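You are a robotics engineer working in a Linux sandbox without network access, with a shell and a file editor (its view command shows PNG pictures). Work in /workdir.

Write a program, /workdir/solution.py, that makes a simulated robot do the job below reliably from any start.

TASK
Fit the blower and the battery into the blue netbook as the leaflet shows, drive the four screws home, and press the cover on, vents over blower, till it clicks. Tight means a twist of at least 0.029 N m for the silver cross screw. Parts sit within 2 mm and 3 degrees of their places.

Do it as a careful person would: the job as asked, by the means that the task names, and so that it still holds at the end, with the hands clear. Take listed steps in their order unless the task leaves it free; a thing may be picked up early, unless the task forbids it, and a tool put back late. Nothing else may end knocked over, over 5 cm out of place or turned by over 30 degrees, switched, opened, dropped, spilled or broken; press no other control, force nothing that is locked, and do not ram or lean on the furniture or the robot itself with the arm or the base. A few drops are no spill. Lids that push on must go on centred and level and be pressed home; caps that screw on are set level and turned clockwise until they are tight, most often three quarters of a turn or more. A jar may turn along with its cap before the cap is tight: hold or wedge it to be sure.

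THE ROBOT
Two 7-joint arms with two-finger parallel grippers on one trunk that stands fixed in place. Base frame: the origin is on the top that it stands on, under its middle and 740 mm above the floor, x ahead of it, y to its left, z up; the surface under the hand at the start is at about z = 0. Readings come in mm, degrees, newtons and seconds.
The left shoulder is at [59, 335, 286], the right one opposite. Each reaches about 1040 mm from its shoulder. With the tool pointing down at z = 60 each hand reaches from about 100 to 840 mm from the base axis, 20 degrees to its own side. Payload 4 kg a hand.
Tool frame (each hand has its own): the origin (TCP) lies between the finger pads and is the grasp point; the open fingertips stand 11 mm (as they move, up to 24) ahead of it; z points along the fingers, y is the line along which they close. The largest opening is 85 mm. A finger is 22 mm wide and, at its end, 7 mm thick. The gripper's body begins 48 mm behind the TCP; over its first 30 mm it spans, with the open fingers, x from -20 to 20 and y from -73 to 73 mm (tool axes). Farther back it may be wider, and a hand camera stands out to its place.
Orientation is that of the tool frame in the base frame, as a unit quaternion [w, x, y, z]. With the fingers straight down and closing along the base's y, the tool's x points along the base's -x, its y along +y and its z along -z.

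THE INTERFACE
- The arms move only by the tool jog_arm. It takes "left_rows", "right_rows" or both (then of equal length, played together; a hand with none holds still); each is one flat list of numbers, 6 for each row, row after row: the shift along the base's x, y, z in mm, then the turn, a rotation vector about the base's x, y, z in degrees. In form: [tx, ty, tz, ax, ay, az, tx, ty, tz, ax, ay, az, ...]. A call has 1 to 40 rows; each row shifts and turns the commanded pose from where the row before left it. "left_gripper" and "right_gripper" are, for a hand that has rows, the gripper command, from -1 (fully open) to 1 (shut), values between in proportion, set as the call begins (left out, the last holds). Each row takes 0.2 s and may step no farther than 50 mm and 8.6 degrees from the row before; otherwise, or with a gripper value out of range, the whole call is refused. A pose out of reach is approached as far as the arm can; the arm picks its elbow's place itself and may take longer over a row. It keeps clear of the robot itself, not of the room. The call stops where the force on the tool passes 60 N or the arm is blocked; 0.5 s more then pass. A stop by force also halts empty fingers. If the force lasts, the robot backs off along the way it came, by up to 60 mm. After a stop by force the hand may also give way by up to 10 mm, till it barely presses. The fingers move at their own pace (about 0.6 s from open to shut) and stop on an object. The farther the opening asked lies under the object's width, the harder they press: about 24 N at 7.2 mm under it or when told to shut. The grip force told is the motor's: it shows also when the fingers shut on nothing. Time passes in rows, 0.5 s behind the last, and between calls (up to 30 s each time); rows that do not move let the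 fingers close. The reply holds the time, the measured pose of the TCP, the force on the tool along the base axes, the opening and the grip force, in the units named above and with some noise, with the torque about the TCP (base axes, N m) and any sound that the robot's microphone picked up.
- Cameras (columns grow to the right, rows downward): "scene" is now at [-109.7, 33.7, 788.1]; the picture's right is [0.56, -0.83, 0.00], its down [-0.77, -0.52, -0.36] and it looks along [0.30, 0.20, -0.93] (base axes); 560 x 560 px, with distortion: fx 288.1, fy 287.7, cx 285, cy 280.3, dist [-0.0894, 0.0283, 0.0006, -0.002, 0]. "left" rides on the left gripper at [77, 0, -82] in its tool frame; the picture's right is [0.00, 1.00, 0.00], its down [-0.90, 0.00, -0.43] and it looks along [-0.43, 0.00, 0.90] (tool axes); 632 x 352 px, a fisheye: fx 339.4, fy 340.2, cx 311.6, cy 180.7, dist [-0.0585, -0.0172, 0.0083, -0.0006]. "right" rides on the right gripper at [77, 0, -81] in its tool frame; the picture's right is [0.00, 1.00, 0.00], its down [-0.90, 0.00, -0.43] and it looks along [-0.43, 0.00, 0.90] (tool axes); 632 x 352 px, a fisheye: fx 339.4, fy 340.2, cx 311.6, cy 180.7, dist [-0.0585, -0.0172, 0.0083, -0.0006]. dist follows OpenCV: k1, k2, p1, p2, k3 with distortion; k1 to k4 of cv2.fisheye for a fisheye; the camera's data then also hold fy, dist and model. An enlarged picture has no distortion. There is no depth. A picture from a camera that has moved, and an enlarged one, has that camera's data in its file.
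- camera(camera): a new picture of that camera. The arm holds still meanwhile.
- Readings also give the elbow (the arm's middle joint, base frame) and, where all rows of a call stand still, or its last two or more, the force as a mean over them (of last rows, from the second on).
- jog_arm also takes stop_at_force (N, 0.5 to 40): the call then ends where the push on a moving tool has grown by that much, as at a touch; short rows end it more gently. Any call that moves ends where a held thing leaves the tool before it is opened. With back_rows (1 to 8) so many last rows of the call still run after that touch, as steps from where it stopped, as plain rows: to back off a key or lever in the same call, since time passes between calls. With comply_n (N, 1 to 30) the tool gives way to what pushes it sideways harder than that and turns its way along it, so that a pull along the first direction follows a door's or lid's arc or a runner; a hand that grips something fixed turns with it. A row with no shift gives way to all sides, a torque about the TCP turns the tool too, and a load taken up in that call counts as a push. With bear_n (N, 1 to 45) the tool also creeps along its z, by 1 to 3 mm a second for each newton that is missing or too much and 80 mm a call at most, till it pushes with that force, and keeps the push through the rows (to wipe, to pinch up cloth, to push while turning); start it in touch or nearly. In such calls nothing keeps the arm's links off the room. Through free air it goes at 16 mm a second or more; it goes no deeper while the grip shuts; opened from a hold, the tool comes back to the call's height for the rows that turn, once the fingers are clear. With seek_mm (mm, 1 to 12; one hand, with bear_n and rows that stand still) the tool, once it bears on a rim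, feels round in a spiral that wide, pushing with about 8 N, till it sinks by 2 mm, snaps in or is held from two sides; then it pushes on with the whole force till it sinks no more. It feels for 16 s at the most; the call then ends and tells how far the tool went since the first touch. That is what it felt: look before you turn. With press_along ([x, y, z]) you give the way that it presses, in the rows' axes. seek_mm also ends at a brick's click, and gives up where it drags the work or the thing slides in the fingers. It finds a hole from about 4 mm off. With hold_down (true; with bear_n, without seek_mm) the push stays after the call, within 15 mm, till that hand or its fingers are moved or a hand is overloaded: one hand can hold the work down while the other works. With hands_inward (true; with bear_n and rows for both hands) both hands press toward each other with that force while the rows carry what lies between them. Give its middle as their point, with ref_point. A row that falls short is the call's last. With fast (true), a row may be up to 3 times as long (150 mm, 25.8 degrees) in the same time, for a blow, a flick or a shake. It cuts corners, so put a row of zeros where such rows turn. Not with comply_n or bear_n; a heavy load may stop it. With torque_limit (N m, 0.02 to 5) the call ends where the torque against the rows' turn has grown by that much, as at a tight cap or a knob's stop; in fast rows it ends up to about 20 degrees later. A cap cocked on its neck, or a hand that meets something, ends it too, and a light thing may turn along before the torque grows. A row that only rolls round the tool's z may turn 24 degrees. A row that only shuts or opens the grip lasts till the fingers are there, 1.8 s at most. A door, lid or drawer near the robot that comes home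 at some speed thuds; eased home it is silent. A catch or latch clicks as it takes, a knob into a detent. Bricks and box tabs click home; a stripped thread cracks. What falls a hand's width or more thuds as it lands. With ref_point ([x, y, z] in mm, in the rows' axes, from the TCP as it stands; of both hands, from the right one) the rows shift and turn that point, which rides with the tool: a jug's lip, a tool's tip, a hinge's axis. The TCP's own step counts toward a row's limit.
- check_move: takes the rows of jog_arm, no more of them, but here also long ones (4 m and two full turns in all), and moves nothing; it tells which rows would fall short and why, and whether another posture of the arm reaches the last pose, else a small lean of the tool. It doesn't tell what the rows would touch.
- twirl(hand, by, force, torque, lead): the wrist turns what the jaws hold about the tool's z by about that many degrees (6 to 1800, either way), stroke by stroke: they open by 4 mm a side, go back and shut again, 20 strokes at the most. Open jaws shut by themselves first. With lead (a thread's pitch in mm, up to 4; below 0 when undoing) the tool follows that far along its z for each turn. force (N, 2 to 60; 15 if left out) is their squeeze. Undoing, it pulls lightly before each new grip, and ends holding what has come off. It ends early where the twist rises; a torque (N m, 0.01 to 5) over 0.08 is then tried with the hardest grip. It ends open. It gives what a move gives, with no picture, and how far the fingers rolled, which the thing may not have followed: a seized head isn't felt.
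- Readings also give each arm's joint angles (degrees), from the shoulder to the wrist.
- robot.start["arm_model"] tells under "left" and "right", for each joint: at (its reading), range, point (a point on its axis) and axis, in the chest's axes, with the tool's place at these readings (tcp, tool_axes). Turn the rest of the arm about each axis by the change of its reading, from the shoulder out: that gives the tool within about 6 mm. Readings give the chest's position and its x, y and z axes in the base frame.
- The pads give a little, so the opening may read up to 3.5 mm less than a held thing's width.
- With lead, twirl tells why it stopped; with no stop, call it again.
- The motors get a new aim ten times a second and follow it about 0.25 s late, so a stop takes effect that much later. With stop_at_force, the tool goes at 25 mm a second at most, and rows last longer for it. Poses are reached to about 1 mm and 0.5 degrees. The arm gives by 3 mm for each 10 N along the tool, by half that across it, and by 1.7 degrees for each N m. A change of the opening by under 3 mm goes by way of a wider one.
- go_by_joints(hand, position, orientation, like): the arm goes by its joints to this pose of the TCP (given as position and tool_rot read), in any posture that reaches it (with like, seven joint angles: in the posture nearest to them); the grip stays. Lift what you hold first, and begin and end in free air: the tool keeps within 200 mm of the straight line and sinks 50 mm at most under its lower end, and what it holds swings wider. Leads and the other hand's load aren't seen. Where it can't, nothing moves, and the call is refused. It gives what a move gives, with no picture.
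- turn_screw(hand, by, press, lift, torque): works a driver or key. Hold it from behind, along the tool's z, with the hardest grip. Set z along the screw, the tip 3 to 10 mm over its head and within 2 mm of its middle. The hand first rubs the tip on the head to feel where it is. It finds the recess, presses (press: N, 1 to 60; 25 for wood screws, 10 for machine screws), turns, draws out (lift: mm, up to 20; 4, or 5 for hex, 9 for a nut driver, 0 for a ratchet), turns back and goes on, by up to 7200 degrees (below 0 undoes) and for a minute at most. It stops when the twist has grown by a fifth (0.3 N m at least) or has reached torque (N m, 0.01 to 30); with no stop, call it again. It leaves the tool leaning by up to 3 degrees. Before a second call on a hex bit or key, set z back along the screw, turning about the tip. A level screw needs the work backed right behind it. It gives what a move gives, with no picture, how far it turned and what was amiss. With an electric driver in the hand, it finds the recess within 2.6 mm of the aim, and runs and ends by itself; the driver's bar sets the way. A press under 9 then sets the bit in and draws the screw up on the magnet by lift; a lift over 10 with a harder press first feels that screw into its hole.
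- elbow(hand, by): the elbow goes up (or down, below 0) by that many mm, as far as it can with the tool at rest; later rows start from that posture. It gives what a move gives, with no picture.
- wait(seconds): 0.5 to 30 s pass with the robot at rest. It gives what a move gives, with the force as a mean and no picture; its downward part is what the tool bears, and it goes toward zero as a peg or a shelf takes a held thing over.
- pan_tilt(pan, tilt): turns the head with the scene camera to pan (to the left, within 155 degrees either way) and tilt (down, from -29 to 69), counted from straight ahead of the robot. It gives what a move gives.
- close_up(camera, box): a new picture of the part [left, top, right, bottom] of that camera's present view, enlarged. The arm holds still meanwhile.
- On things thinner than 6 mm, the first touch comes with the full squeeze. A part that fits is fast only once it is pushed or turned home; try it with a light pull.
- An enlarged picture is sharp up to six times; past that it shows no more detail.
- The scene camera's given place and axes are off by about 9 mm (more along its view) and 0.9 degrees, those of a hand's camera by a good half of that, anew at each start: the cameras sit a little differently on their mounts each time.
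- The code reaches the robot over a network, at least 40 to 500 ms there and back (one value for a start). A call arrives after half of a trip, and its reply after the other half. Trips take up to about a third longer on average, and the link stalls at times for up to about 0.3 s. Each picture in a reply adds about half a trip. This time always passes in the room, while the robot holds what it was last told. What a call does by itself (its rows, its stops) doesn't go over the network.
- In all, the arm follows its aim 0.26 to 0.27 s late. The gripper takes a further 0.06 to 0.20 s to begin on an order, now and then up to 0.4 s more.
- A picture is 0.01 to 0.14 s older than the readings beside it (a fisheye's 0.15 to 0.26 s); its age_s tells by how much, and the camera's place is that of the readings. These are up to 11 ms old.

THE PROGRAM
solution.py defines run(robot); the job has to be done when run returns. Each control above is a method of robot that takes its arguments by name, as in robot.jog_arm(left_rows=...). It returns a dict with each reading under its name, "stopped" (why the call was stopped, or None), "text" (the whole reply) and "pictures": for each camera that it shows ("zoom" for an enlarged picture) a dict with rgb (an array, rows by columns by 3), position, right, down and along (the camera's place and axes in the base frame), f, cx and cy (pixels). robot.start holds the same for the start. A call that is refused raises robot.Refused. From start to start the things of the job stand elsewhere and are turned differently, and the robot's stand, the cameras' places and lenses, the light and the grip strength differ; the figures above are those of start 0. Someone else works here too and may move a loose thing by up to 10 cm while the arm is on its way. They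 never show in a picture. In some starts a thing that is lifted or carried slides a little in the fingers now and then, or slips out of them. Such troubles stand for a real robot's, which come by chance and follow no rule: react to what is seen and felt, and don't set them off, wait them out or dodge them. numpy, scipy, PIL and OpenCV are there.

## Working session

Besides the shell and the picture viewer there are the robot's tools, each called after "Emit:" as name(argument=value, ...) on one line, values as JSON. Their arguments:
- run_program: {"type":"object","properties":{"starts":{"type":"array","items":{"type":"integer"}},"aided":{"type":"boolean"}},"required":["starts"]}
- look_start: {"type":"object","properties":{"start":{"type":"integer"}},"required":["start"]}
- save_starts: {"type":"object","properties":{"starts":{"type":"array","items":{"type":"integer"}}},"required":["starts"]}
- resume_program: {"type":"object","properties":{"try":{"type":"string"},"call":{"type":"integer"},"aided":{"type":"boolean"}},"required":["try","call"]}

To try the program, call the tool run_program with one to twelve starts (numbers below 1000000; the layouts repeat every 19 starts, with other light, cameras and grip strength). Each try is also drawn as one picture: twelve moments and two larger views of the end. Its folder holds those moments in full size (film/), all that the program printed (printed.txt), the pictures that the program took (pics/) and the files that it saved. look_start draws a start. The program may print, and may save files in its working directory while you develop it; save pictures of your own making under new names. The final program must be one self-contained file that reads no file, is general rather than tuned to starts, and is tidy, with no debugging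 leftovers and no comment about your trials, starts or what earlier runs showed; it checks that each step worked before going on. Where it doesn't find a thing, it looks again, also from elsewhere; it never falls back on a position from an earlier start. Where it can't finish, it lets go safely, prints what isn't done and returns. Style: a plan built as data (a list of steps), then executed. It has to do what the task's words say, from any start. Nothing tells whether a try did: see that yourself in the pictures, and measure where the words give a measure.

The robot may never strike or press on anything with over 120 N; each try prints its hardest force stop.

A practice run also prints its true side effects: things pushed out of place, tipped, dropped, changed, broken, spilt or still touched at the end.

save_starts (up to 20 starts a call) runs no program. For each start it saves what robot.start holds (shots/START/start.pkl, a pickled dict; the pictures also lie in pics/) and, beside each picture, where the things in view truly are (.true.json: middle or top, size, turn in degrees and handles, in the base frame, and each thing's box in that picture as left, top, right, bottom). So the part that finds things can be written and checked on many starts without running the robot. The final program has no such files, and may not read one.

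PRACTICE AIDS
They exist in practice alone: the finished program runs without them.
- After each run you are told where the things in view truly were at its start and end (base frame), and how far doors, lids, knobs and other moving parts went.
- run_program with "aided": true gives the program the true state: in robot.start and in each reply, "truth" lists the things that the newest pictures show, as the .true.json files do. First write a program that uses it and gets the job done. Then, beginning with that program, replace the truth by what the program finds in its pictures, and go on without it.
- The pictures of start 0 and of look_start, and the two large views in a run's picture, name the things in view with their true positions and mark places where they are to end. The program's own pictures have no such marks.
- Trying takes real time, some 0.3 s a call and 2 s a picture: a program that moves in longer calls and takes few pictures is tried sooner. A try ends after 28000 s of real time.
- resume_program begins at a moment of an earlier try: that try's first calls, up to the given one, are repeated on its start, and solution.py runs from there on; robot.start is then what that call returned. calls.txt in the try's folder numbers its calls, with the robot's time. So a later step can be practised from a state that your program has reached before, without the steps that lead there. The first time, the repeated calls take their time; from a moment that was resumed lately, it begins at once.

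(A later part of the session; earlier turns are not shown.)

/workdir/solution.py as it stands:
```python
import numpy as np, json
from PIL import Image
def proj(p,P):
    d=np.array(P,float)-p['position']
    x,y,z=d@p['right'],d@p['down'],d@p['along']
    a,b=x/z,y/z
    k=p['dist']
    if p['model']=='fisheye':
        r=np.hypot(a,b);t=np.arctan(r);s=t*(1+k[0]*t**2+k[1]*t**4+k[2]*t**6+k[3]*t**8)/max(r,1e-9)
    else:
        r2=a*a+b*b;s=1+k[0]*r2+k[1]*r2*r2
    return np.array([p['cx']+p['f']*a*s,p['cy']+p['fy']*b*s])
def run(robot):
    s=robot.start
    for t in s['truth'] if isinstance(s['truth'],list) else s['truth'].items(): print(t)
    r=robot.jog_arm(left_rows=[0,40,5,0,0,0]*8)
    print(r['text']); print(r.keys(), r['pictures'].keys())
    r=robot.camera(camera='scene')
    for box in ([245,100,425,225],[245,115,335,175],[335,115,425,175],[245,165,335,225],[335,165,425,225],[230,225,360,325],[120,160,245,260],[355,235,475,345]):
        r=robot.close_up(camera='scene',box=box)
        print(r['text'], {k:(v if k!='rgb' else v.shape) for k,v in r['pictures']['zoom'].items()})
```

Emit:
run_program(starts=[3], aided=true)

```text
start 3: the program ran to its end; ended at 5 s after 10 calls; force stops 0; side effects: none; picture: runs/002_start3/film.png
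truly, at the start (base frame, mm): netbook blower middle [315.0, -371.0, 4.0], turned 19.0 degrees; flat netbook battery middle [242.0, -154.0, 17.0], turned -2.0 degrees; silver cross screw middle [78.0, -205.0, 6.0], turned -175.0 degrees; silver cross screw middle [100.0, -46.0, 6.0], turned 157.0 degrees; silver cross screw middle [206.0, -261.0, 6.0], turned 149.0 degrees; blue netbook cover middle [371.0, 415.0, 23.0], turned 71.0 degrees; leaflet middle [521.0, 10.0, 133.0], turned -80.0 degrees; green cross screwdriver middle [322.0, -265.0, 70.0], turned -113.0 degrees; screwdriver foot middle [322.0, -265.0, 20.0], turned -113.0 degrees; blue netbook middle [235.0, 50.0, 13.0], turned -90.0 degrees; leaflet middle [429.0, -650.0, 133.0], turned -90.0 degrees; screw rail middle [150.0, -285.0, 9.0], turned -90.0 degrees; new case fan middle [170.0, -450.0, 5.0], turned -90.0 degrees; mini computer lid middle [215.0, -620.0, 63.0], turned -90.0 degrees
truly, at the end (base frame, mm): netbook blower middle [315.0, -371.0, 4.0], turned 19.0 degrees; flat netbook battery middle [242.0, -154.0, 17.0], turned -2.0 degrees; silver cross screw middle [78.0, -205.0, 6.0], turned -175.0 degrees; silver cross screw middle [100.0, -46.0, 6.0], turned 157.0 degrees; silver cross screw middle [206.0, -261.0, 6.0], turned 149.0 degrees; blue netbook cover middle [371.0, 415.0, 23.0], turned 71.0 degrees; green cross screwdriver middle [322.0, -265.0, 70.0], turned -113.0 degrees; screwdriver foot middle [322.0, -265.0, 20.0], turned -113.0 degrees; leaflet middle [429.0, -650.0, 133.0], turned -90.0 degrees; leaflet middle [521.0, 10.0, 133.0], turned -80.0 degrees; screw rail middle [150.0, -285.0, 9.0], turned -90.0 degrees; new case fan middle [170.0, -450.0, 5.0], turned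 -90.0 degrees; mini computer lid middle [215.0, -620.0, 63.0], turned -90.0 degrees
's z of", 'chest position', 'chest axes', 'head pan, tilt', 'truth', 'pictures']) dict_keys([])
2.98 times; it has an f, cx and cy of its own {'position': array([-98.7,  12.1, 789.5]), 'right': array([ 0.1943, -0.9809,  0.    ]), 'down': array([-0.9058, -0.1794, -0.3838]), 'along': array([ 0.3765,  0.0746, -0.9234]), 'f': 942.9, 'cx': 122.0, 'cy': 644.5, 'age_s': 0.031, 'rgb': (560, 560, 3)}
6.06 times; it has an f, cx and cy of its own {'position': array([-98.7,  12.1, 789.5]), 'right': array([ 0.1943, -0.9809,  0.    ]), 'down': array([-0.9058, -0.1794, -0.3838]), 'along': array([ 0.3765,  0.0746, -0.9234]), 'f': 1917.8, 'cx': 247.1, 'cy': 1118.9, 'age_s': 0.037, 'rgb': (560, 560, 3)}
5.86 times; it has an f, cx and cy of its own {'position': array([-98.7,  12.1, 789.5]), 'right': array([ 0.1943, -0.9809,  0.    ]), 'down': array([-0.9058, -0.1794, -0.3838]), 'along': array([ 0.3765,  0.0746, -0.9234]), 'f': 1853.1, 'cx': -297.2, 'cy': 1099.0, 'age_s': 0.053, 'rgb': (560, 560, 3)}
6.13 times; it has an f, cx and cy of its own {'position': array([-98.7,  12.1, 789.5]), 'right': array([ 0.1943, -0.9809,  0.    ]), 'down': array([-0.9058, -0.1794, -0.3838]), 'along': array([ 0.3765,  0.0746, -0.9234]), 'f': 1939.7, 'cx': 247.8, 'cy': 810.0, 'age_s': 0.035, 'rgb': (560, 560, 3)}
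5.95 times; it has an f, cx and cy of its own {'position': array([-98.7,  12.1, 789.5]), 'right': array([ 0.1943, -0.9809,  0.    ]), 'down': array([-0.9058, -0.1794, -0.3838]), 'along': array([ 0.3765,  0.0746, -0.9234]), 'f': 1880.5, 'cx': -299.5, 'cy': 799.5, 'age_s': 0.031, 'rgb': (560, 560, 3)}
4.28 times; it has an f, cx and cy of its own {'position': array([-98.7,  12.1, 789.5]), 'right': array([ 0.1943, -0.9809,  0.    ]), 'down': array([-0.9058, -0.1794, -0.3838]), 'along': array([ 0.3765,  0.0746, -0.9234]), 'f': 1352.5, 'cx': 236.1, 'cy': 303.0, 'age_s': 0.027, 'rgb': (560, 560, 3)}
4.30 times; it has an f, cx and cy of its own {'position': array([-98.7,  12.1, 789.5]), 'right': array([ 0.1943, -0.9809,  0.    ]), 'down': array([-0.9058, -0.1794, -0.3838]), 'along': array([ 0.3765,  0.0746, -0.9234]), 'f': 1360.6, 'cx': 732.4, 'cy': 591.8, 'age_s': 0.046, 'rgb': (560, 560, 3)}
4.41 times; it has an f, cx and cy of its own {'position': array([-98.7,  12.1, 789.5]), 'right': array([ 0.1943, -0.9809,  0.    ]), 'down': array([-0.9058, -0.1794, -0.3838]), 'along': array([ 0.3765,  0.0746, -0.9234]), 'f': 1395.2, 'cx': -310.6, 'cy': 235.7, 'age_s': 0.052, 'rgb': (560, 560, 3)}
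```

```bash
cd /workdir; ls -R runs/002_start3; cat runs/002_start3/calls.txt; head -c 5000 runs/002_start3/printed.txt
```

```text
runs/002_start3:
calls.txt
film
film.png
pics
printed.txt
solution.py

runs/002_start3/film:
00_0s.png
01_0s.png
02_0s.png
03_3s.png
04_3s.png
05_3s.png
06_3s.png
07_3s.png
08_3s.png
09_5s.png
10_5s.png
11_5s.png

runs/002_start3/pics:
000_left.json
000_left.png
000_right.json
000_right.png
000_scene.json
000_scene.png
002_scene.json
002_scene.png
003_zoom.json
003_zoom.png
004_zoom.json
004_zoom.png
005_zoom.json
005_zoom.png
006_zoom.json
006_zoom.png
007_zoom.json
007_zoom.png
008_zoom.json
008_zoom.png
009_zoom.json
009_zoom.png
010_zoom.json
010_zoom.png
1 2.5 s jog_arm
2 2.6 s camera
3 2.8 s close_up
4 3.1 s close_up
5 3.3 s close_up
6 3.6 s close_up
7 3.8 s close_up
8 4.0 s close_up
9 4.3 s close_up
10 4.5 s close_up
{'name': 'netbook blower', 'centre': [315.0, -371.0, 4.0], 'size': [72.0, 56.0, 8.0], 'yaw': 19.0, 'tilt': 0, 'foot_top_z': [0.0, 8.0]}
{'name': 'flat netbook battery', 'centre': [242.0, -154.0, 17.0], 'size': [228.0, 66.0, 10.0], 'yaw': -2.0, 'tilt': 0, 'foot_top_z': [12.0, 22.0]}
{'name': 'silver cross screw', 'centre': [78.0, -205.0, 6.0], 'size': [7.0, 7.0, 12.0], 'yaw': -175.0, 'tilt': 0, 'foot_top_z': [0.0, 12.0]}
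{'name': 'silver cross screw', 'centre': [100.0, -46.0, 6.0], 'size': [7.0, 7.0, 12.0], 'yaw': 157.0, 'tilt': 0, 'foot_top_z': [0.0, 12.0]}
{'name': 'silver cross screw', 'centre': [206.0, -261.0, 6.0], 'size': [7.0, 7.0, 12.0], 'yaw': 149.0, 'tilt': 0, 'foot_top_z': [0.0, 12.0]}
{'name': 'blue netbook cover', 'centre': [371.0, 415.0, 23.0], 'size': [280.0, 190.0, 14.0], 'yaw': 71.0, 'tilt': 0, 'foot_top_z': [16.0, 30.0]}
{'name': 'leaflet', 'centre': [521.0, 10.0, 133.0], 'size': [420.0, 193.0, 265.0], 'yaw': -80.0, 'tilt': 0, 'foot_top_z': [0.0, 265.0]}
{'name': 'green cross screwdriver', 'centre': [322.0, -265.0, 70.0], 'size': [21.0, 21.0, 128.0], 'yaw': -113.0, 'tilt': 1, 'foot_top_z': [6.0, 134.0]}
{'name': 'screwdriver foot', 'centre': [322.0, -265.0, 20.0], 'size': [60.0, 60.0, 39.0], 'yaw': -113.0, 'tilt': 0, 'foot_top_z': [0.0, 39.0]}
{'name': 'blue netbook', 'centre': [235.0, 50.0, 13.0], 'size': [280.0, 190.0, 22.0], 'yaw': -90.0, 'tilt': 0, 'foot_top_z': [2.0, 24.0]}
{'name': 'leaflet', 'centre': [429.0, -650.0, 133.0], 'size': [420.0, 193.0, 265.0], 'yaw': -90.0, 'tilt': 0, 'foot_top_z': [0.0, 265.0]}
{'name': 'screw rail', 'centre': [150.0, -285.0, 9.0], 'size': [116.0, 40.0, 18.0], 'yaw': -90.0, 'tilt': 0, 'foot_top_z': [0.0, 18.0]}
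{'name': 'new case fan', 'centre': [170.0, -450.0, 5.0], 'size': [50.0, 50.0, 10.0], 'yaw': -90.0, 'tilt': 0, 'foot_top_z': [0.0, 10.0]}
{'name': 'mini computer lid', 'centre': [215.0, -620.0, 63.0], 'size': [150.0, 150.0, 21.0], 'yaw': -90.0, 'tilt': 0, 'foot_top_z': [52.0, 73.0]}
t: 2.5
left_position: [458.6, 370.7, 304.7]
left_tool_rot: [0.001, 0.0, 1.0, -0.001]
left_contact_force: [-0.3, -0.7, 0.3]
left_torque: [-0.03, 0.01, 0.02]
left_opening: 85.2
left_gripper_force: 0.0
left_joint angles: [-34.0, 16.8, -37.2, 90.7, 10.3, 75.8, 175.5]
left_elbow: [155.5, 404.6, 688.5]
right_position: [439.1, -320.1, 294.5]
right_tool_rot: [0.0, 0.0, 1.0, 0.001]
right_contact_force: [-0.1, 1.0, -0.7]
right_torque: [0.01, 0.0, -0.04]
right_opening: 85.0
right_gripper_force: 0.0
right_joint angles: [-51.0, 39.7, -92.3, 95.1, 39.7, 87.5, 136.0]
right_elbow: [216.0, -544.6, 611.0]
left joints allow a turn about the tool's z of: [0.0, -360.0]
chest position: [-0.2, -0.1, 285.9]
chest axes: [[1.0, 0.0, 0.0], [0.0, 1.0, 0.0], [0.0, 0.0, 1.0]]
head pan, tilt: [11.2, 67.4]
dict_keys(['stopped', 'text', 't', 'left_position', 'left_tool_rot', 'left_contact_force', 'left_torque', 'left_opening', 'left_gripper_force', 'left_joint angles', 'left_elbow', 'right_position', 'right_tool_rot', 'right_contact_force', 'right_torque', 'right_opening', 'right_gripper_force', 'right_joint angles', 'right_elbow', "left joints allow a turn about the tool's z of", 'chest position', 'chest axes', 'head pan, tilt', 'truth', 'pictures']) dict_keys([])
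2.98 times; it has an f, cx and cy of its own {'position': array([-98.7,  12.1, 789.5]), 'right': array([ 0.1943, -0.9809,  0.    ]), 'down': array([-0.9058, -0.1794, -0.3838]), 'along': array([ 0.3765,  0.0746, -0.9234]), 'f': 942.9, 'cx': 122.0, 'cy': 644.5, 'age_s': 0.031, 'rgb': (560, 560, 3)}
6.06 times; it has an f, cx and cy of its own {'position': array([-98.7,  12.1, 789.5]), 'right': array([ 0.1943, -0.9809,  0.    ]), 'down': array([-0.9058, -0.1794, -0.3838]), 'along': array([ 0.3765,  0.0746, -0.9234]), 'f': 1917.8, 'cx': 247.1, 'cy': 1118.9, 'age_s': 0.037, 'rgb': (560, 560, 3)}
5.86 times; it has an f, cx and cy of its own {'position': array([-98.7,  12.1, 789.5]), 'right': array([ 0.1943, -0.9809,  0.    ]), 'down': array([-0.9058, -0.1794, -0.3838]), 'along': array([ 0.3765,  0.0746, -0.9234]), 'f': 1853.1, 'cx': -297.2, 'cy': 1099.0, 'age_s': 0.053, 'rgb': (560, 560, 3)}
6.13 times; it has an f, cx and cy of its own {'position': array([-98.7,  12.1, 789.5]), 'right': array([ 0.1943, -0.9809,  0.    ]), 'down': array([-0.9058, -0.1794, -0.3838]), 'along': array([ 0.3765,  0.0746, -0.9234]), 'f': 1939.7, 'cx': 247.8, 'cy': 810.0, 'age_s': 0.035, 'rgb': (560, 560, 3)}
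5.95 times; it has an f, cx and cy of its own {'position': array([-98.7,  12.1, 789.5]), 'right': array([ 0.1943, -0.9809,  0.    ]), 'down': array([-0.9058, -0.1794, -0.3838]), 'along': array([ 0.3765,  0.0746, -0.9234]), 'f': 1880.5, 'cx': -299.5, 'cy': 799.5, 'age_s': 0.031, 'rgb': (560, 560, 3)}
4.28 times; it has an f, cx and cy of its own {'position': array([-98.7,  12.1, 789.5]), 'right': array([ 0.1943, -0.9809,  0.    ]), 'down': array([-0.9058, -0.1794, -0.3838]), 'along': array([ 0.3765,  0.0746, -0.9234]), 'f': 1352.5, 'cx': 236.1, 'cy': 303.0, 'age_s
```

View /workdir/runs/002_start3/film.png

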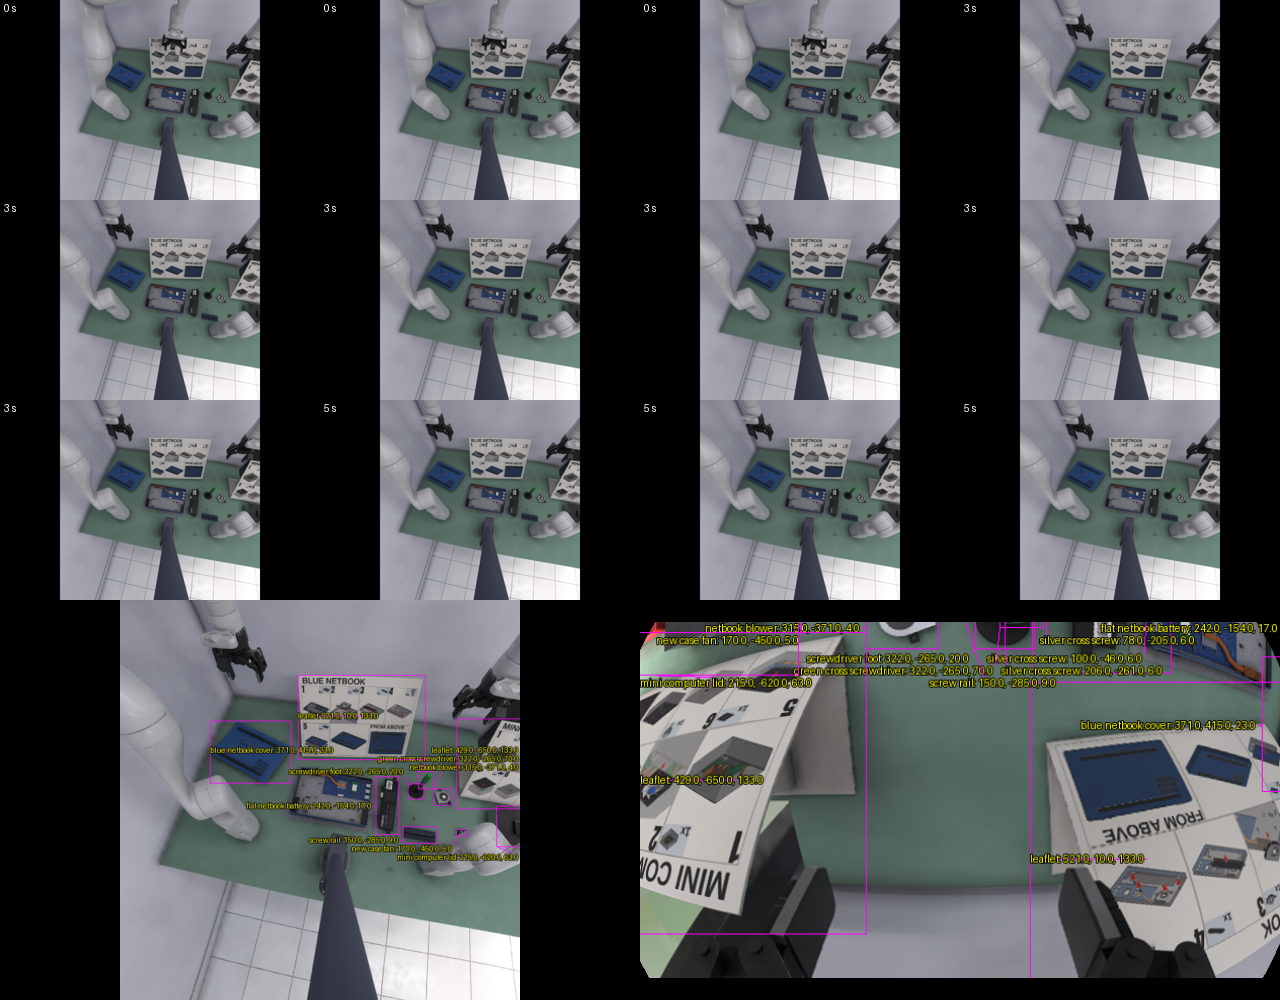

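```bash
cd /workdir; cat > mont.py <<'E'
import sys
from PIL import Image
out=sys.argv[1]; n=int(sys.argv[2]); fs=sys.argv[3:]
ims=[Image.open(f).convert('RGB') for f in fs]
w=max(i.width for i in ims);h=max(i.height for i in ims)
W=Image.new('RGB',(w*n,h*((len(ims)+n-1)//n)))
for i,im in enumerate(ims): W.paste(im,((i%n)*w,(i//n)*h))
W.save(out)
E
cd runs/002_start3/pics; python3 ../../../mont.py /tmp/a.png 2 004_zoom.png 005_zoom.png 006_zoom.png 007_zoom.png;  python3 ../../../mont.py /tmp/b.png 2 003_zoom.png 008_zoom.png 009_zoom.png 010_zoom.png
```

```text
(no output)
```

View /tmp/a.png

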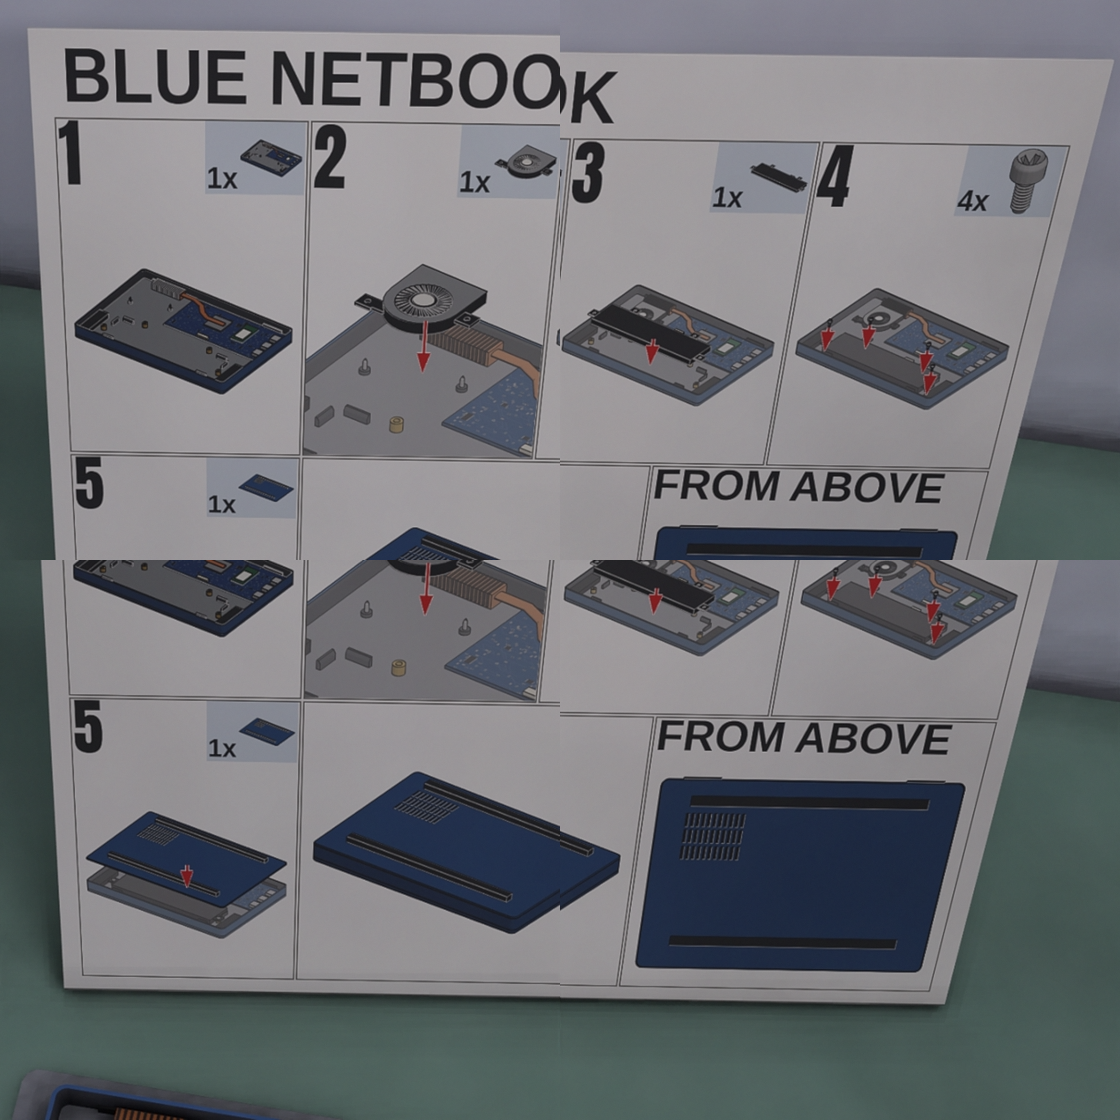

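View /tmp/b.png

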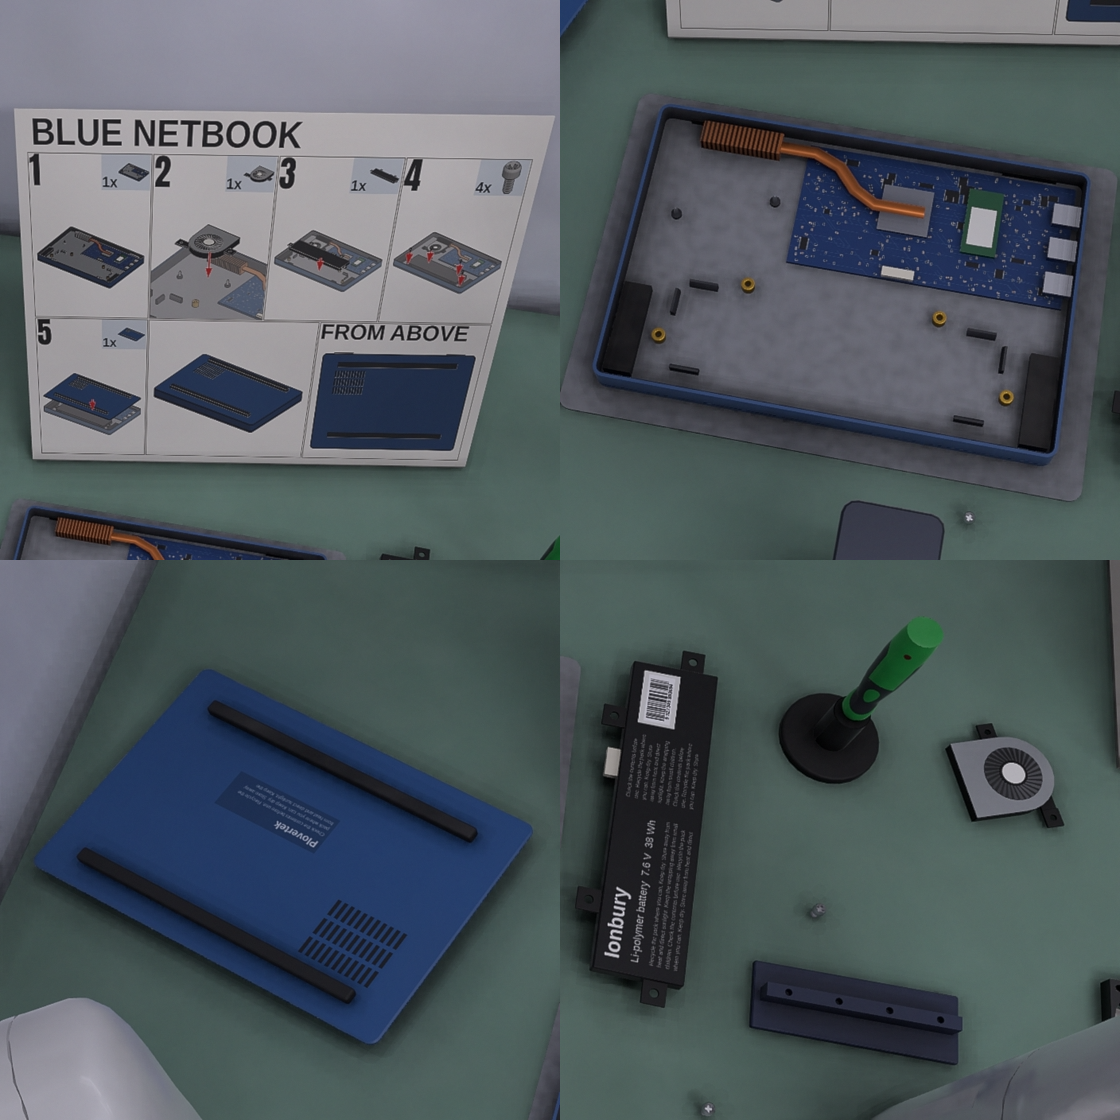

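```bash
mkdir -p /workdir/dev; cd /workdir/dev; cat > base.py <<'E'
import numpy as np, json, pickle, cv2
from scipy.spatial.transform import Rotation as Rot
def rotv(v): return Rot.from_rotvec(np.radians(np.asarray(v,float))).as_matrix()
def vecof(R): return np.degrees(Rot.from_matrix(R).as_rotvec())
def qmat(q): return Rot.from_quat([q[1],q[2],q[3],q[0]]).as_matrix()
def quat(R):
    x,y,z,w=Rot.from_matrix(R).as_quat(); return [float(w),float(x),float(y),float(z)]
DOWN=np.diag([-1.,1,-1])
def down(yaw=0,pitch=0,roll=0): return rotv([0,0,yaw])@DOWN@rotv([0,pitch,0])@rotv([roll,0,0])
def proj(p,P):
    d=np.array(P,float)-p['position']
    x,y,z=d@p['right'],d@p['down'],d@p['along']
    a,b=x/z,y/z
    s=1
    if 'dist' in p:
        k=p['dist']
        if p['model']=='fisheye':
            r=np.hypot(a,b);t=np.arctan(r);s=t*(1+k[0]*t**2+k[1]*t**4+k[2]*t**6+k[3]*t**8)/np.maximum(r,1e-9)
        else:
            r2=a*a+b*b;s=1+k[0]*r2+k[1]*r2*r2
    return np.stack([p['cx']+p['f']*a*s,p['cy']+p.get('fy',p['f'])*b*s],-1)
class B:
    def __init__(s,robot):
        s.robot=robot; s.r=robot.start; s.log=[]; s.truth=robot.start.get('truth',[])
    def do(s,name,**k):
        s.r=getattr(s.robot,name)(**k)
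        if s.r.get('truth'): s.truth=s.r['truth']
        return s.r
    def pose(s,h): return np.array(s.r[h+'_position']),qmat(s.r[h+'_tool_rot'])
    def move(s,h,p=None,R=None,step=40,grip=None,**k):
        p0,R0=s.pose(h)
        p=p0 if p is None else np.array(p,float); R=R0 if R is None else R
        d=p-p0; v=vecof(R@R0.T)
        n=int(max(1,np.ceil(np.linalg.norm(d)/step),np.ceil(np.linalg.norm(v)/8)))
        a={h+'_rows':[float(x) for x in list(np.r_[d,v]/n)*n]}
        if grip is not None: a[h+'_gripper']=grip
        r=s.do('jog_arm',**a,**k)
        p1,R1=s.pose(h)
        print('move',h,np.round(p,1),'err',np.round(p1-p,1),np.round(vecof(R1@R.T),2),'q',r[h+'_joint angles'],r['stopped'] or '')
        return r
    def thing(s,n,i=0): return [t for t in s.truth if t['name']==n][i]
    def pic(s,cam,box=None,tag=''):
        r=s.do('camera',camera=cam) if box is None else s.do('close_up',camera=cam,box=[int(x) for x in box])
        p=dict(r['pictures'][cam if box is None else 'zoom']); p['cam']=cam; p['tag']=tag;p['box']=box
        if cam!='scene': p['tcp']=r[cam+'_position']; p['quat']=r[cam+'_tool_rot']
        p['truth']=r.get('truth')
        s.log.append(p); return p
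    def save(s): pickle.dump(s.log,open('log.pkl','wb'))
E
cat > e1.py <<'E'
CAM=np.array([77,0,-81.5]); AL=np.array([-0.4315,0,0.902])
def lookat(b,h,P,dist,R):
    b.move(h,np.array(P)-R@(CAM+AL*dist),R)
def zoom(b,h,z,tag,c=(312,176)):
    w,hh=632/z/2,352/z/2
    return b.pic(h,[c[0]-w,c[1]-hh,c[0]+w,c[1]+hh],tag)
def run(robot):
    b=B(robot)
    T={t['name']:t for t in robot.start['truth']}
    b.move('left',[350,400,300])
    h='right'
    b.move(h,[330,-250,280])
    for yaw,pitch in [(0,0),(40,0),(0,25),(80,10)]:
        lookat(b,h,[235,50,5],330,down(yaw,pitch)); 
        b.pic(h,None,'nb'); p=zoom(b,h,1.5,'nb'); print(p['rgb'].shape,p['f'],b.r['text'][:200])
    for P,d,z,tag in [([242,-154,20],300,2,'bat'),([315,-371,8],260,5,'blower'),([206,-261,8],260,6,'screw')]:
        for yaw,pitch in [(80,0),(80,25)]:
            lookat(b,h,P,d,down(yaw,pitch)); zoom(b,h,z,tag)
    b.save()
E
cat base.py e1.py > ../solution.py
```

```text
(no output)
```

Emit:
run_program(starts=[3], aided=true)

```text
start 3: the program crashed; ended at 8 s after 4 calls; force stops 0; side effects: none; picture: runs/003_start3/film.png
truly, at the start (base frame, mm): netbook blower middle [315.0, -371.0, 4.0], turned 19.0 degrees; flat netbook battery middle [242.0, -154.0, 17.0], turned -2.0 degrees; silver cross screw middle [78.0, -205.0, 6.0], turned -175.0 degrees; silver cross screw middle [100.0, -46.0, 6.0], turned 157.0 degrees; silver cross screw middle [206.0, -261.0, 6.0], turned 149.0 degrees; blue netbook cover middle [371.0, 415.0, 23.0], turned 71.0 degrees; leaflet middle [521.0, 10.0, 133.0], turned -80.0 degrees; green cross screwdriver middle [322.0, -265.0, 70.0], turned -113.0 degrees; screwdriver foot middle [322.0, -265.0, 20.0], turned -113.0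 degrees; blue netbook middle [235.0, 50.0, 13.0], turned -90.0 degrees; leaflet middle [429.0, -650.0, 133.0], turned -90.0 degrees; screw rail middle [150.0, -285.0, 9.0], turned -90.0 degrees; new case fan middle [170.0, -450.0, 5.0], turned -90.0 degrees; mini computer lid middle [215.0, -620.0, 63.0], turned -90.0 degrees
truly, at the end (base frame, mm): netbook blower middle [315.0, -371.0, 4.0], turned 19.0 degrees; flat netbook battery middle [242.0, -154.0, 17.0], turned -2.0 degrees; silver cross screw middle [78.0, -205.0, 6.0], turned -175.0 degrees; silver cross screw middle [100.0, -46.0, 6.0], turned 157.0 degrees; silver cross screw middle [10.0, -190.0, 6.0], turned 178.0 degrees; silver cross screw middle [206.0, -261.0, 6.0], turned 149.0 degrees; blue netbook cover middle [371.0, 415.0, 23.0], turned 71.0 degrees; blue netbook middle [235.0, 50.0, 13.0], turned -90.0 degrees; leaflet middle [521.0, 10.0, 133.0], turned -80.0 degrees; green cross screwdriver middle [322.0, -265.0, 70.0], turned -113.0 degrees; screw rail middle [150.0, -285.0, 9.0], turned -90.0 degrees; screwdriver foot middle [322.0, -265.0, 20.0], turned -113.0 degrees
move left [350. 400. 300.] err [-0.5  0.7  1. ] [-0.23 -0.11  0.  ] q [-90.4, 15.1, -90.9, 106.5, 15.6, 74.2, 175.2] 
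move right [ 330. -250.  280.] err [-0.4 -1.1 -1. ] [-0.11 -0.11  0.  ] q [-56.2, 30.9, -104.1, 112.0, 30.7, 78.1, 122.9] 
move right [169.6  50.  221.2] err [ 1.6  1.7 -0.3] [-0.34 -0.11  0.  ] q [31.3, 30.8, -63.3, 101.0, 29.8, 67.3, 76.4] 
Traceback (most recent call last):
  File "solution.py", line 63, in run
    b.pic(h,None,'nb'); p=zoom(b,h,1.5,'nb'); print(p['rgb'].shape,p['f'],b.r['text'][:200])
    ~~~~~^^^^^^^^^^^^^
  File "solution.py", line 45, in pic
    if cam!='scene': p['tcp']=r[cam+'_position']; p['quat']=r[cam+'_tool_rot']
                              ~^^^^^^^^^^^^^^^^^
KeyError: 'right_position'
```

```bash
cd /workdir/dev; python3 - <<'E'
s=open('base.py').read()
s=s.replace("""        s.r=getattr(s.robot,name)(**k)
        if s.r.get('truth'): s.truth=s.r['truth']
        return s.r""","""        r=getattr(s.robot,name)(**k)
        if 'left_position' in r: s.r=r
        if r.get('truth'): s.truth=r['truth']
        return r""")
s=s.replace("p['tcp']=r[cam+'_position']; p['quat']=r[cam+'_tool_rot']","p['tcp']=s.r[cam+'_position']; p['quat']=s.r[cam+'_tool_rot']")
open('base.py','w').write(s)
E
cat base.py e1.py > ../solution.py
```

```text
(no output)
```

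Emit:
run_program(starts=[3], aided=true)

```text
start 3: the program ran to its end; ended at 30 s after 26 calls; force stops 0; side effects: none; picture: runs/004_start3/film.png
truly, at the start (base frame, mm): netbook blower middle [315.0, -371.0, 4.0], turned 19.0 degrees; flat netbook battery middle [242.0, -154.0, 17.0], turned -2.0 degrees; silver cross screw middle [78.0, -205.0, 6.0], turned -175.0 degrees; silver cross screw middle [100.0, -46.0, 6.0], turned 157.0 degrees; silver cross screw middle [206.0, -261.0, 6.0], turned 149.0 degrees; blue netbook cover middle [371.0, 415.0, 23.0], turned 71.0 degrees; leaflet middle [521.0, 10.0, 133.0], turned -80.0 degrees; green cross screwdriver middle [322.0, -265.0, 70.0], turned -113.0 degrees; screwdriver foot middle [322.0, -265.0, 20.0], turned -113.0 degrees; blue netbook middle [235.0, 50.0, 13.0], turned -90.0 degrees; leaflet middle [429.0, -650.0, 133.0], turned -90.0 degrees; screw rail middle [150.0, -285.0, 9.0], turned -90.0 degrees; new case fan middle [170.0, -450.0, 5.0], turned -90.0 degrees; mini computer lid middle [215.0, -620.0, 63.0], turned -90.0 degrees
truly, at the end (base frame, mm): netbook blower middle [315.0, -371.0, 4.0], turned 19.0 degrees; flat netbook battery middle [242.0, -154.0, 17.0], turned -2.0 degrees; silver cross screw middle [78.0, -205.0, 6.0], turned -175.0 degrees; silver cross screw middle [10.0, -190.0, 6.0], turned 178.0 degrees; silver cross screw middle [206.0, -261.0, 6.0], turned 149.0 degrees; blue netbook cover middle [371.0, 415.0, 23.0], turned 71.0 degrees; green cross screwdriver middle [322.0, -265.0, 70.0], turned -113.0 degrees; screw rail middle [150.0, -285.0, 9.0], turned -90.0 degrees; screwdriver foot middle [322.0, -265.0, 20.0],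 turned -113.0 degrees; new case fan middle [170.0, -450.0, 5.0], turned -90.0 degrees; blue netbook middle [235.0, 50.0, 13.0], turned -90.0 degrees; leaflet middle [521.0, 10.0, 133.0], turned -80.0 degrees; mini computer lid middle [215.0, -620.0, 63.0], turned -90.0 degrees; mini computer middle [215.0, -620.0, 29.0], turned -90.0 degrees
move left [350. 400. 300.] err [-1.1  0.5  0.8] [-0.23 -0.11  0.11] q [-90.8, 15.1, -91.1, 106.6, 15.5, 74.1, 175.2] 
move right [ 330. -250.  280.] err [-0.8 -1.1 -1.1] [-0.11 -0.11  0.  ] q [-56.3, 30.9, -104.2, 112.1, 30.7, 78.1, 122.9] 
move right [169.6  50.  221.2] err [ 1.5  1.4 -1.1] [-0.11 -0.11  0.  ] q [31.1, 30.7, -63.3, 101.3, 29.8, 67.0, 76.4] 
(632, 632, 3) 396.8 t: 8.2
left_position: [349.2, 399.9, 300.9]
left_tool_rot: [0.0, 0.0, 1.0, 0.0]
left_contact_force: [-1.7, 0.0, 0.0]
left_torque: [-0.01, 0.04, -0.01]
left_opening: 85.2
left_gripper_force: 0.1
left_j
move right [184.9   8.  221.2] err [-0.7 -0.6  2.6] [0.24 0.33 0.24] q [16.8, 33.7, -79.1, 107.4, 35.3, 69.3, 112.7] 
(632, 632, 3) 396.8 t: 10.5
left_position: [349.2, 399.9, 300.9]
left_tool_rot: [0.0, 0.0, 1.0, 0.0]
left_contact_force: [-0.2, 0.0, -1.2]
left_torque: [0.02, 0.0, -0.02]
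left_opening: 85.2
left_gripper_force: 0.1
left_j
move right [267.1  50.  228.5] err [0.5 0.8 0.2] [-0.16  0.18 -0.2 ] q [15.4, 48.8, -66.0, 81.1, 19.5, 82.8, 101.4] 
(632, 632, 3) 396.8 t: 12.9
left_position: [349.2, 399.8, 300.9]
left_tool_rot: [0.0, 0.0, 1.0, 0.0]
left_contact_force: [-0.3, -0.2, 0.5]
left_torque: [0.02, 0.0, 0.01]
left_opening: 85.2
left_gripper_force: 0.0
left_jo
move right [230.3  23.5 229.2] err [-0.8 -0.4 -1.1] [ 0.11 -0.46  0.27] q [23.5, 48.6, -82.4, 92.7, 44.0, 91.2, 150.1] 
(632, 632, 3) 396.8 t: 16.3
left_position: [349.2, 399.8, 300.9]
left_tool_rot: [0.0, 0.0, 1.0, 0.0]
left_contact_force: [-0.7, 0.9, -0.2]
left_torque: [-0.04, 0.01, 0.01]
left_opening: 85.2
left_gripper_force: 0.1
left_
move right [ 232.9 -205.7  209.1] err [1.9 1.1 2.1] [ 0.18  0.15 -0.14] q [-30.6, 49.6, -117.2, 129.9, 43.1, 81.3, 154.1] 
move right [ 247.6 -122.1  213.5] err [-0.9 -0.8 -1.7] [-0.57  0.16  0.  ] q [11.3, 48.7, -82.7, 104.9, 38.8, 97.6, 152.8] 
move right [ 308.9 -405.7  161. ] err [ 0.  -0.7  0.8] [ 0.47 -0.2  -0.3 ] q [-55.2, 86.0, -131.9, 129.9, 57.2, 117.3, 175.2] 
move right [ 320.7 -338.7  161.6] err [-1.5  0.9 -0.2] [-0.43 -0.01  0.04] q [-27.5, 65.1, -100.5, 124.9, 55.7, 108.0, 160.8] 
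move right [ 199.9 -295.7  161. ] err [ 2.8 -0.3  0.1] [0.19 0.31 0.34] q [-60.5, 43.2, -117.8, 144.9, 41.3, 65.5, 175.0] 
move right [ 211.7 -228.7  161.6] err [-2.6 -0.4 -1.8] [ 0.06 -0.11 -0.2 ] q [-0.3, 36.3, -76.3, 128.4, 35.7, 75.5, 159.0]
```

```bash
cd /workdir/runs/004_start3; ls pics; cd pics;  python3 ../../../mont.py /tmp/a.png 3 $(ls *zoom.png | head -4) $(ls *right.png | sed -n '2,3p');  python3 ../../../mont.py /tmp/b.png 3 $(ls *zoom.png | tail -6); cat 005_zoom.json
```

```text
000_left.json
000_left.png
000_right.json
000_right.png
000_scene.json
000_scene.png
005_right.json
005_right.png
006_zoom.json
006_zoom.png
008_right.json
008_right.png
010_zoom.json
010_zoom.png
012_right.json
012_right.png
013_zoom.json
013_zoom.png
016_right.json
016_right.png
017_zoom.json
017_zoom.png
019_zoom.json
019_zoom.png
021_zoom.json
021_zoom.png
024_zoom.json
024_zoom.png
026_zoom.json
026_zoom.png
028_zoom.json
028_zoom.png
031_zoom.json
031_zoom.pngcat: 005_zoom.json: No such file or directory
```

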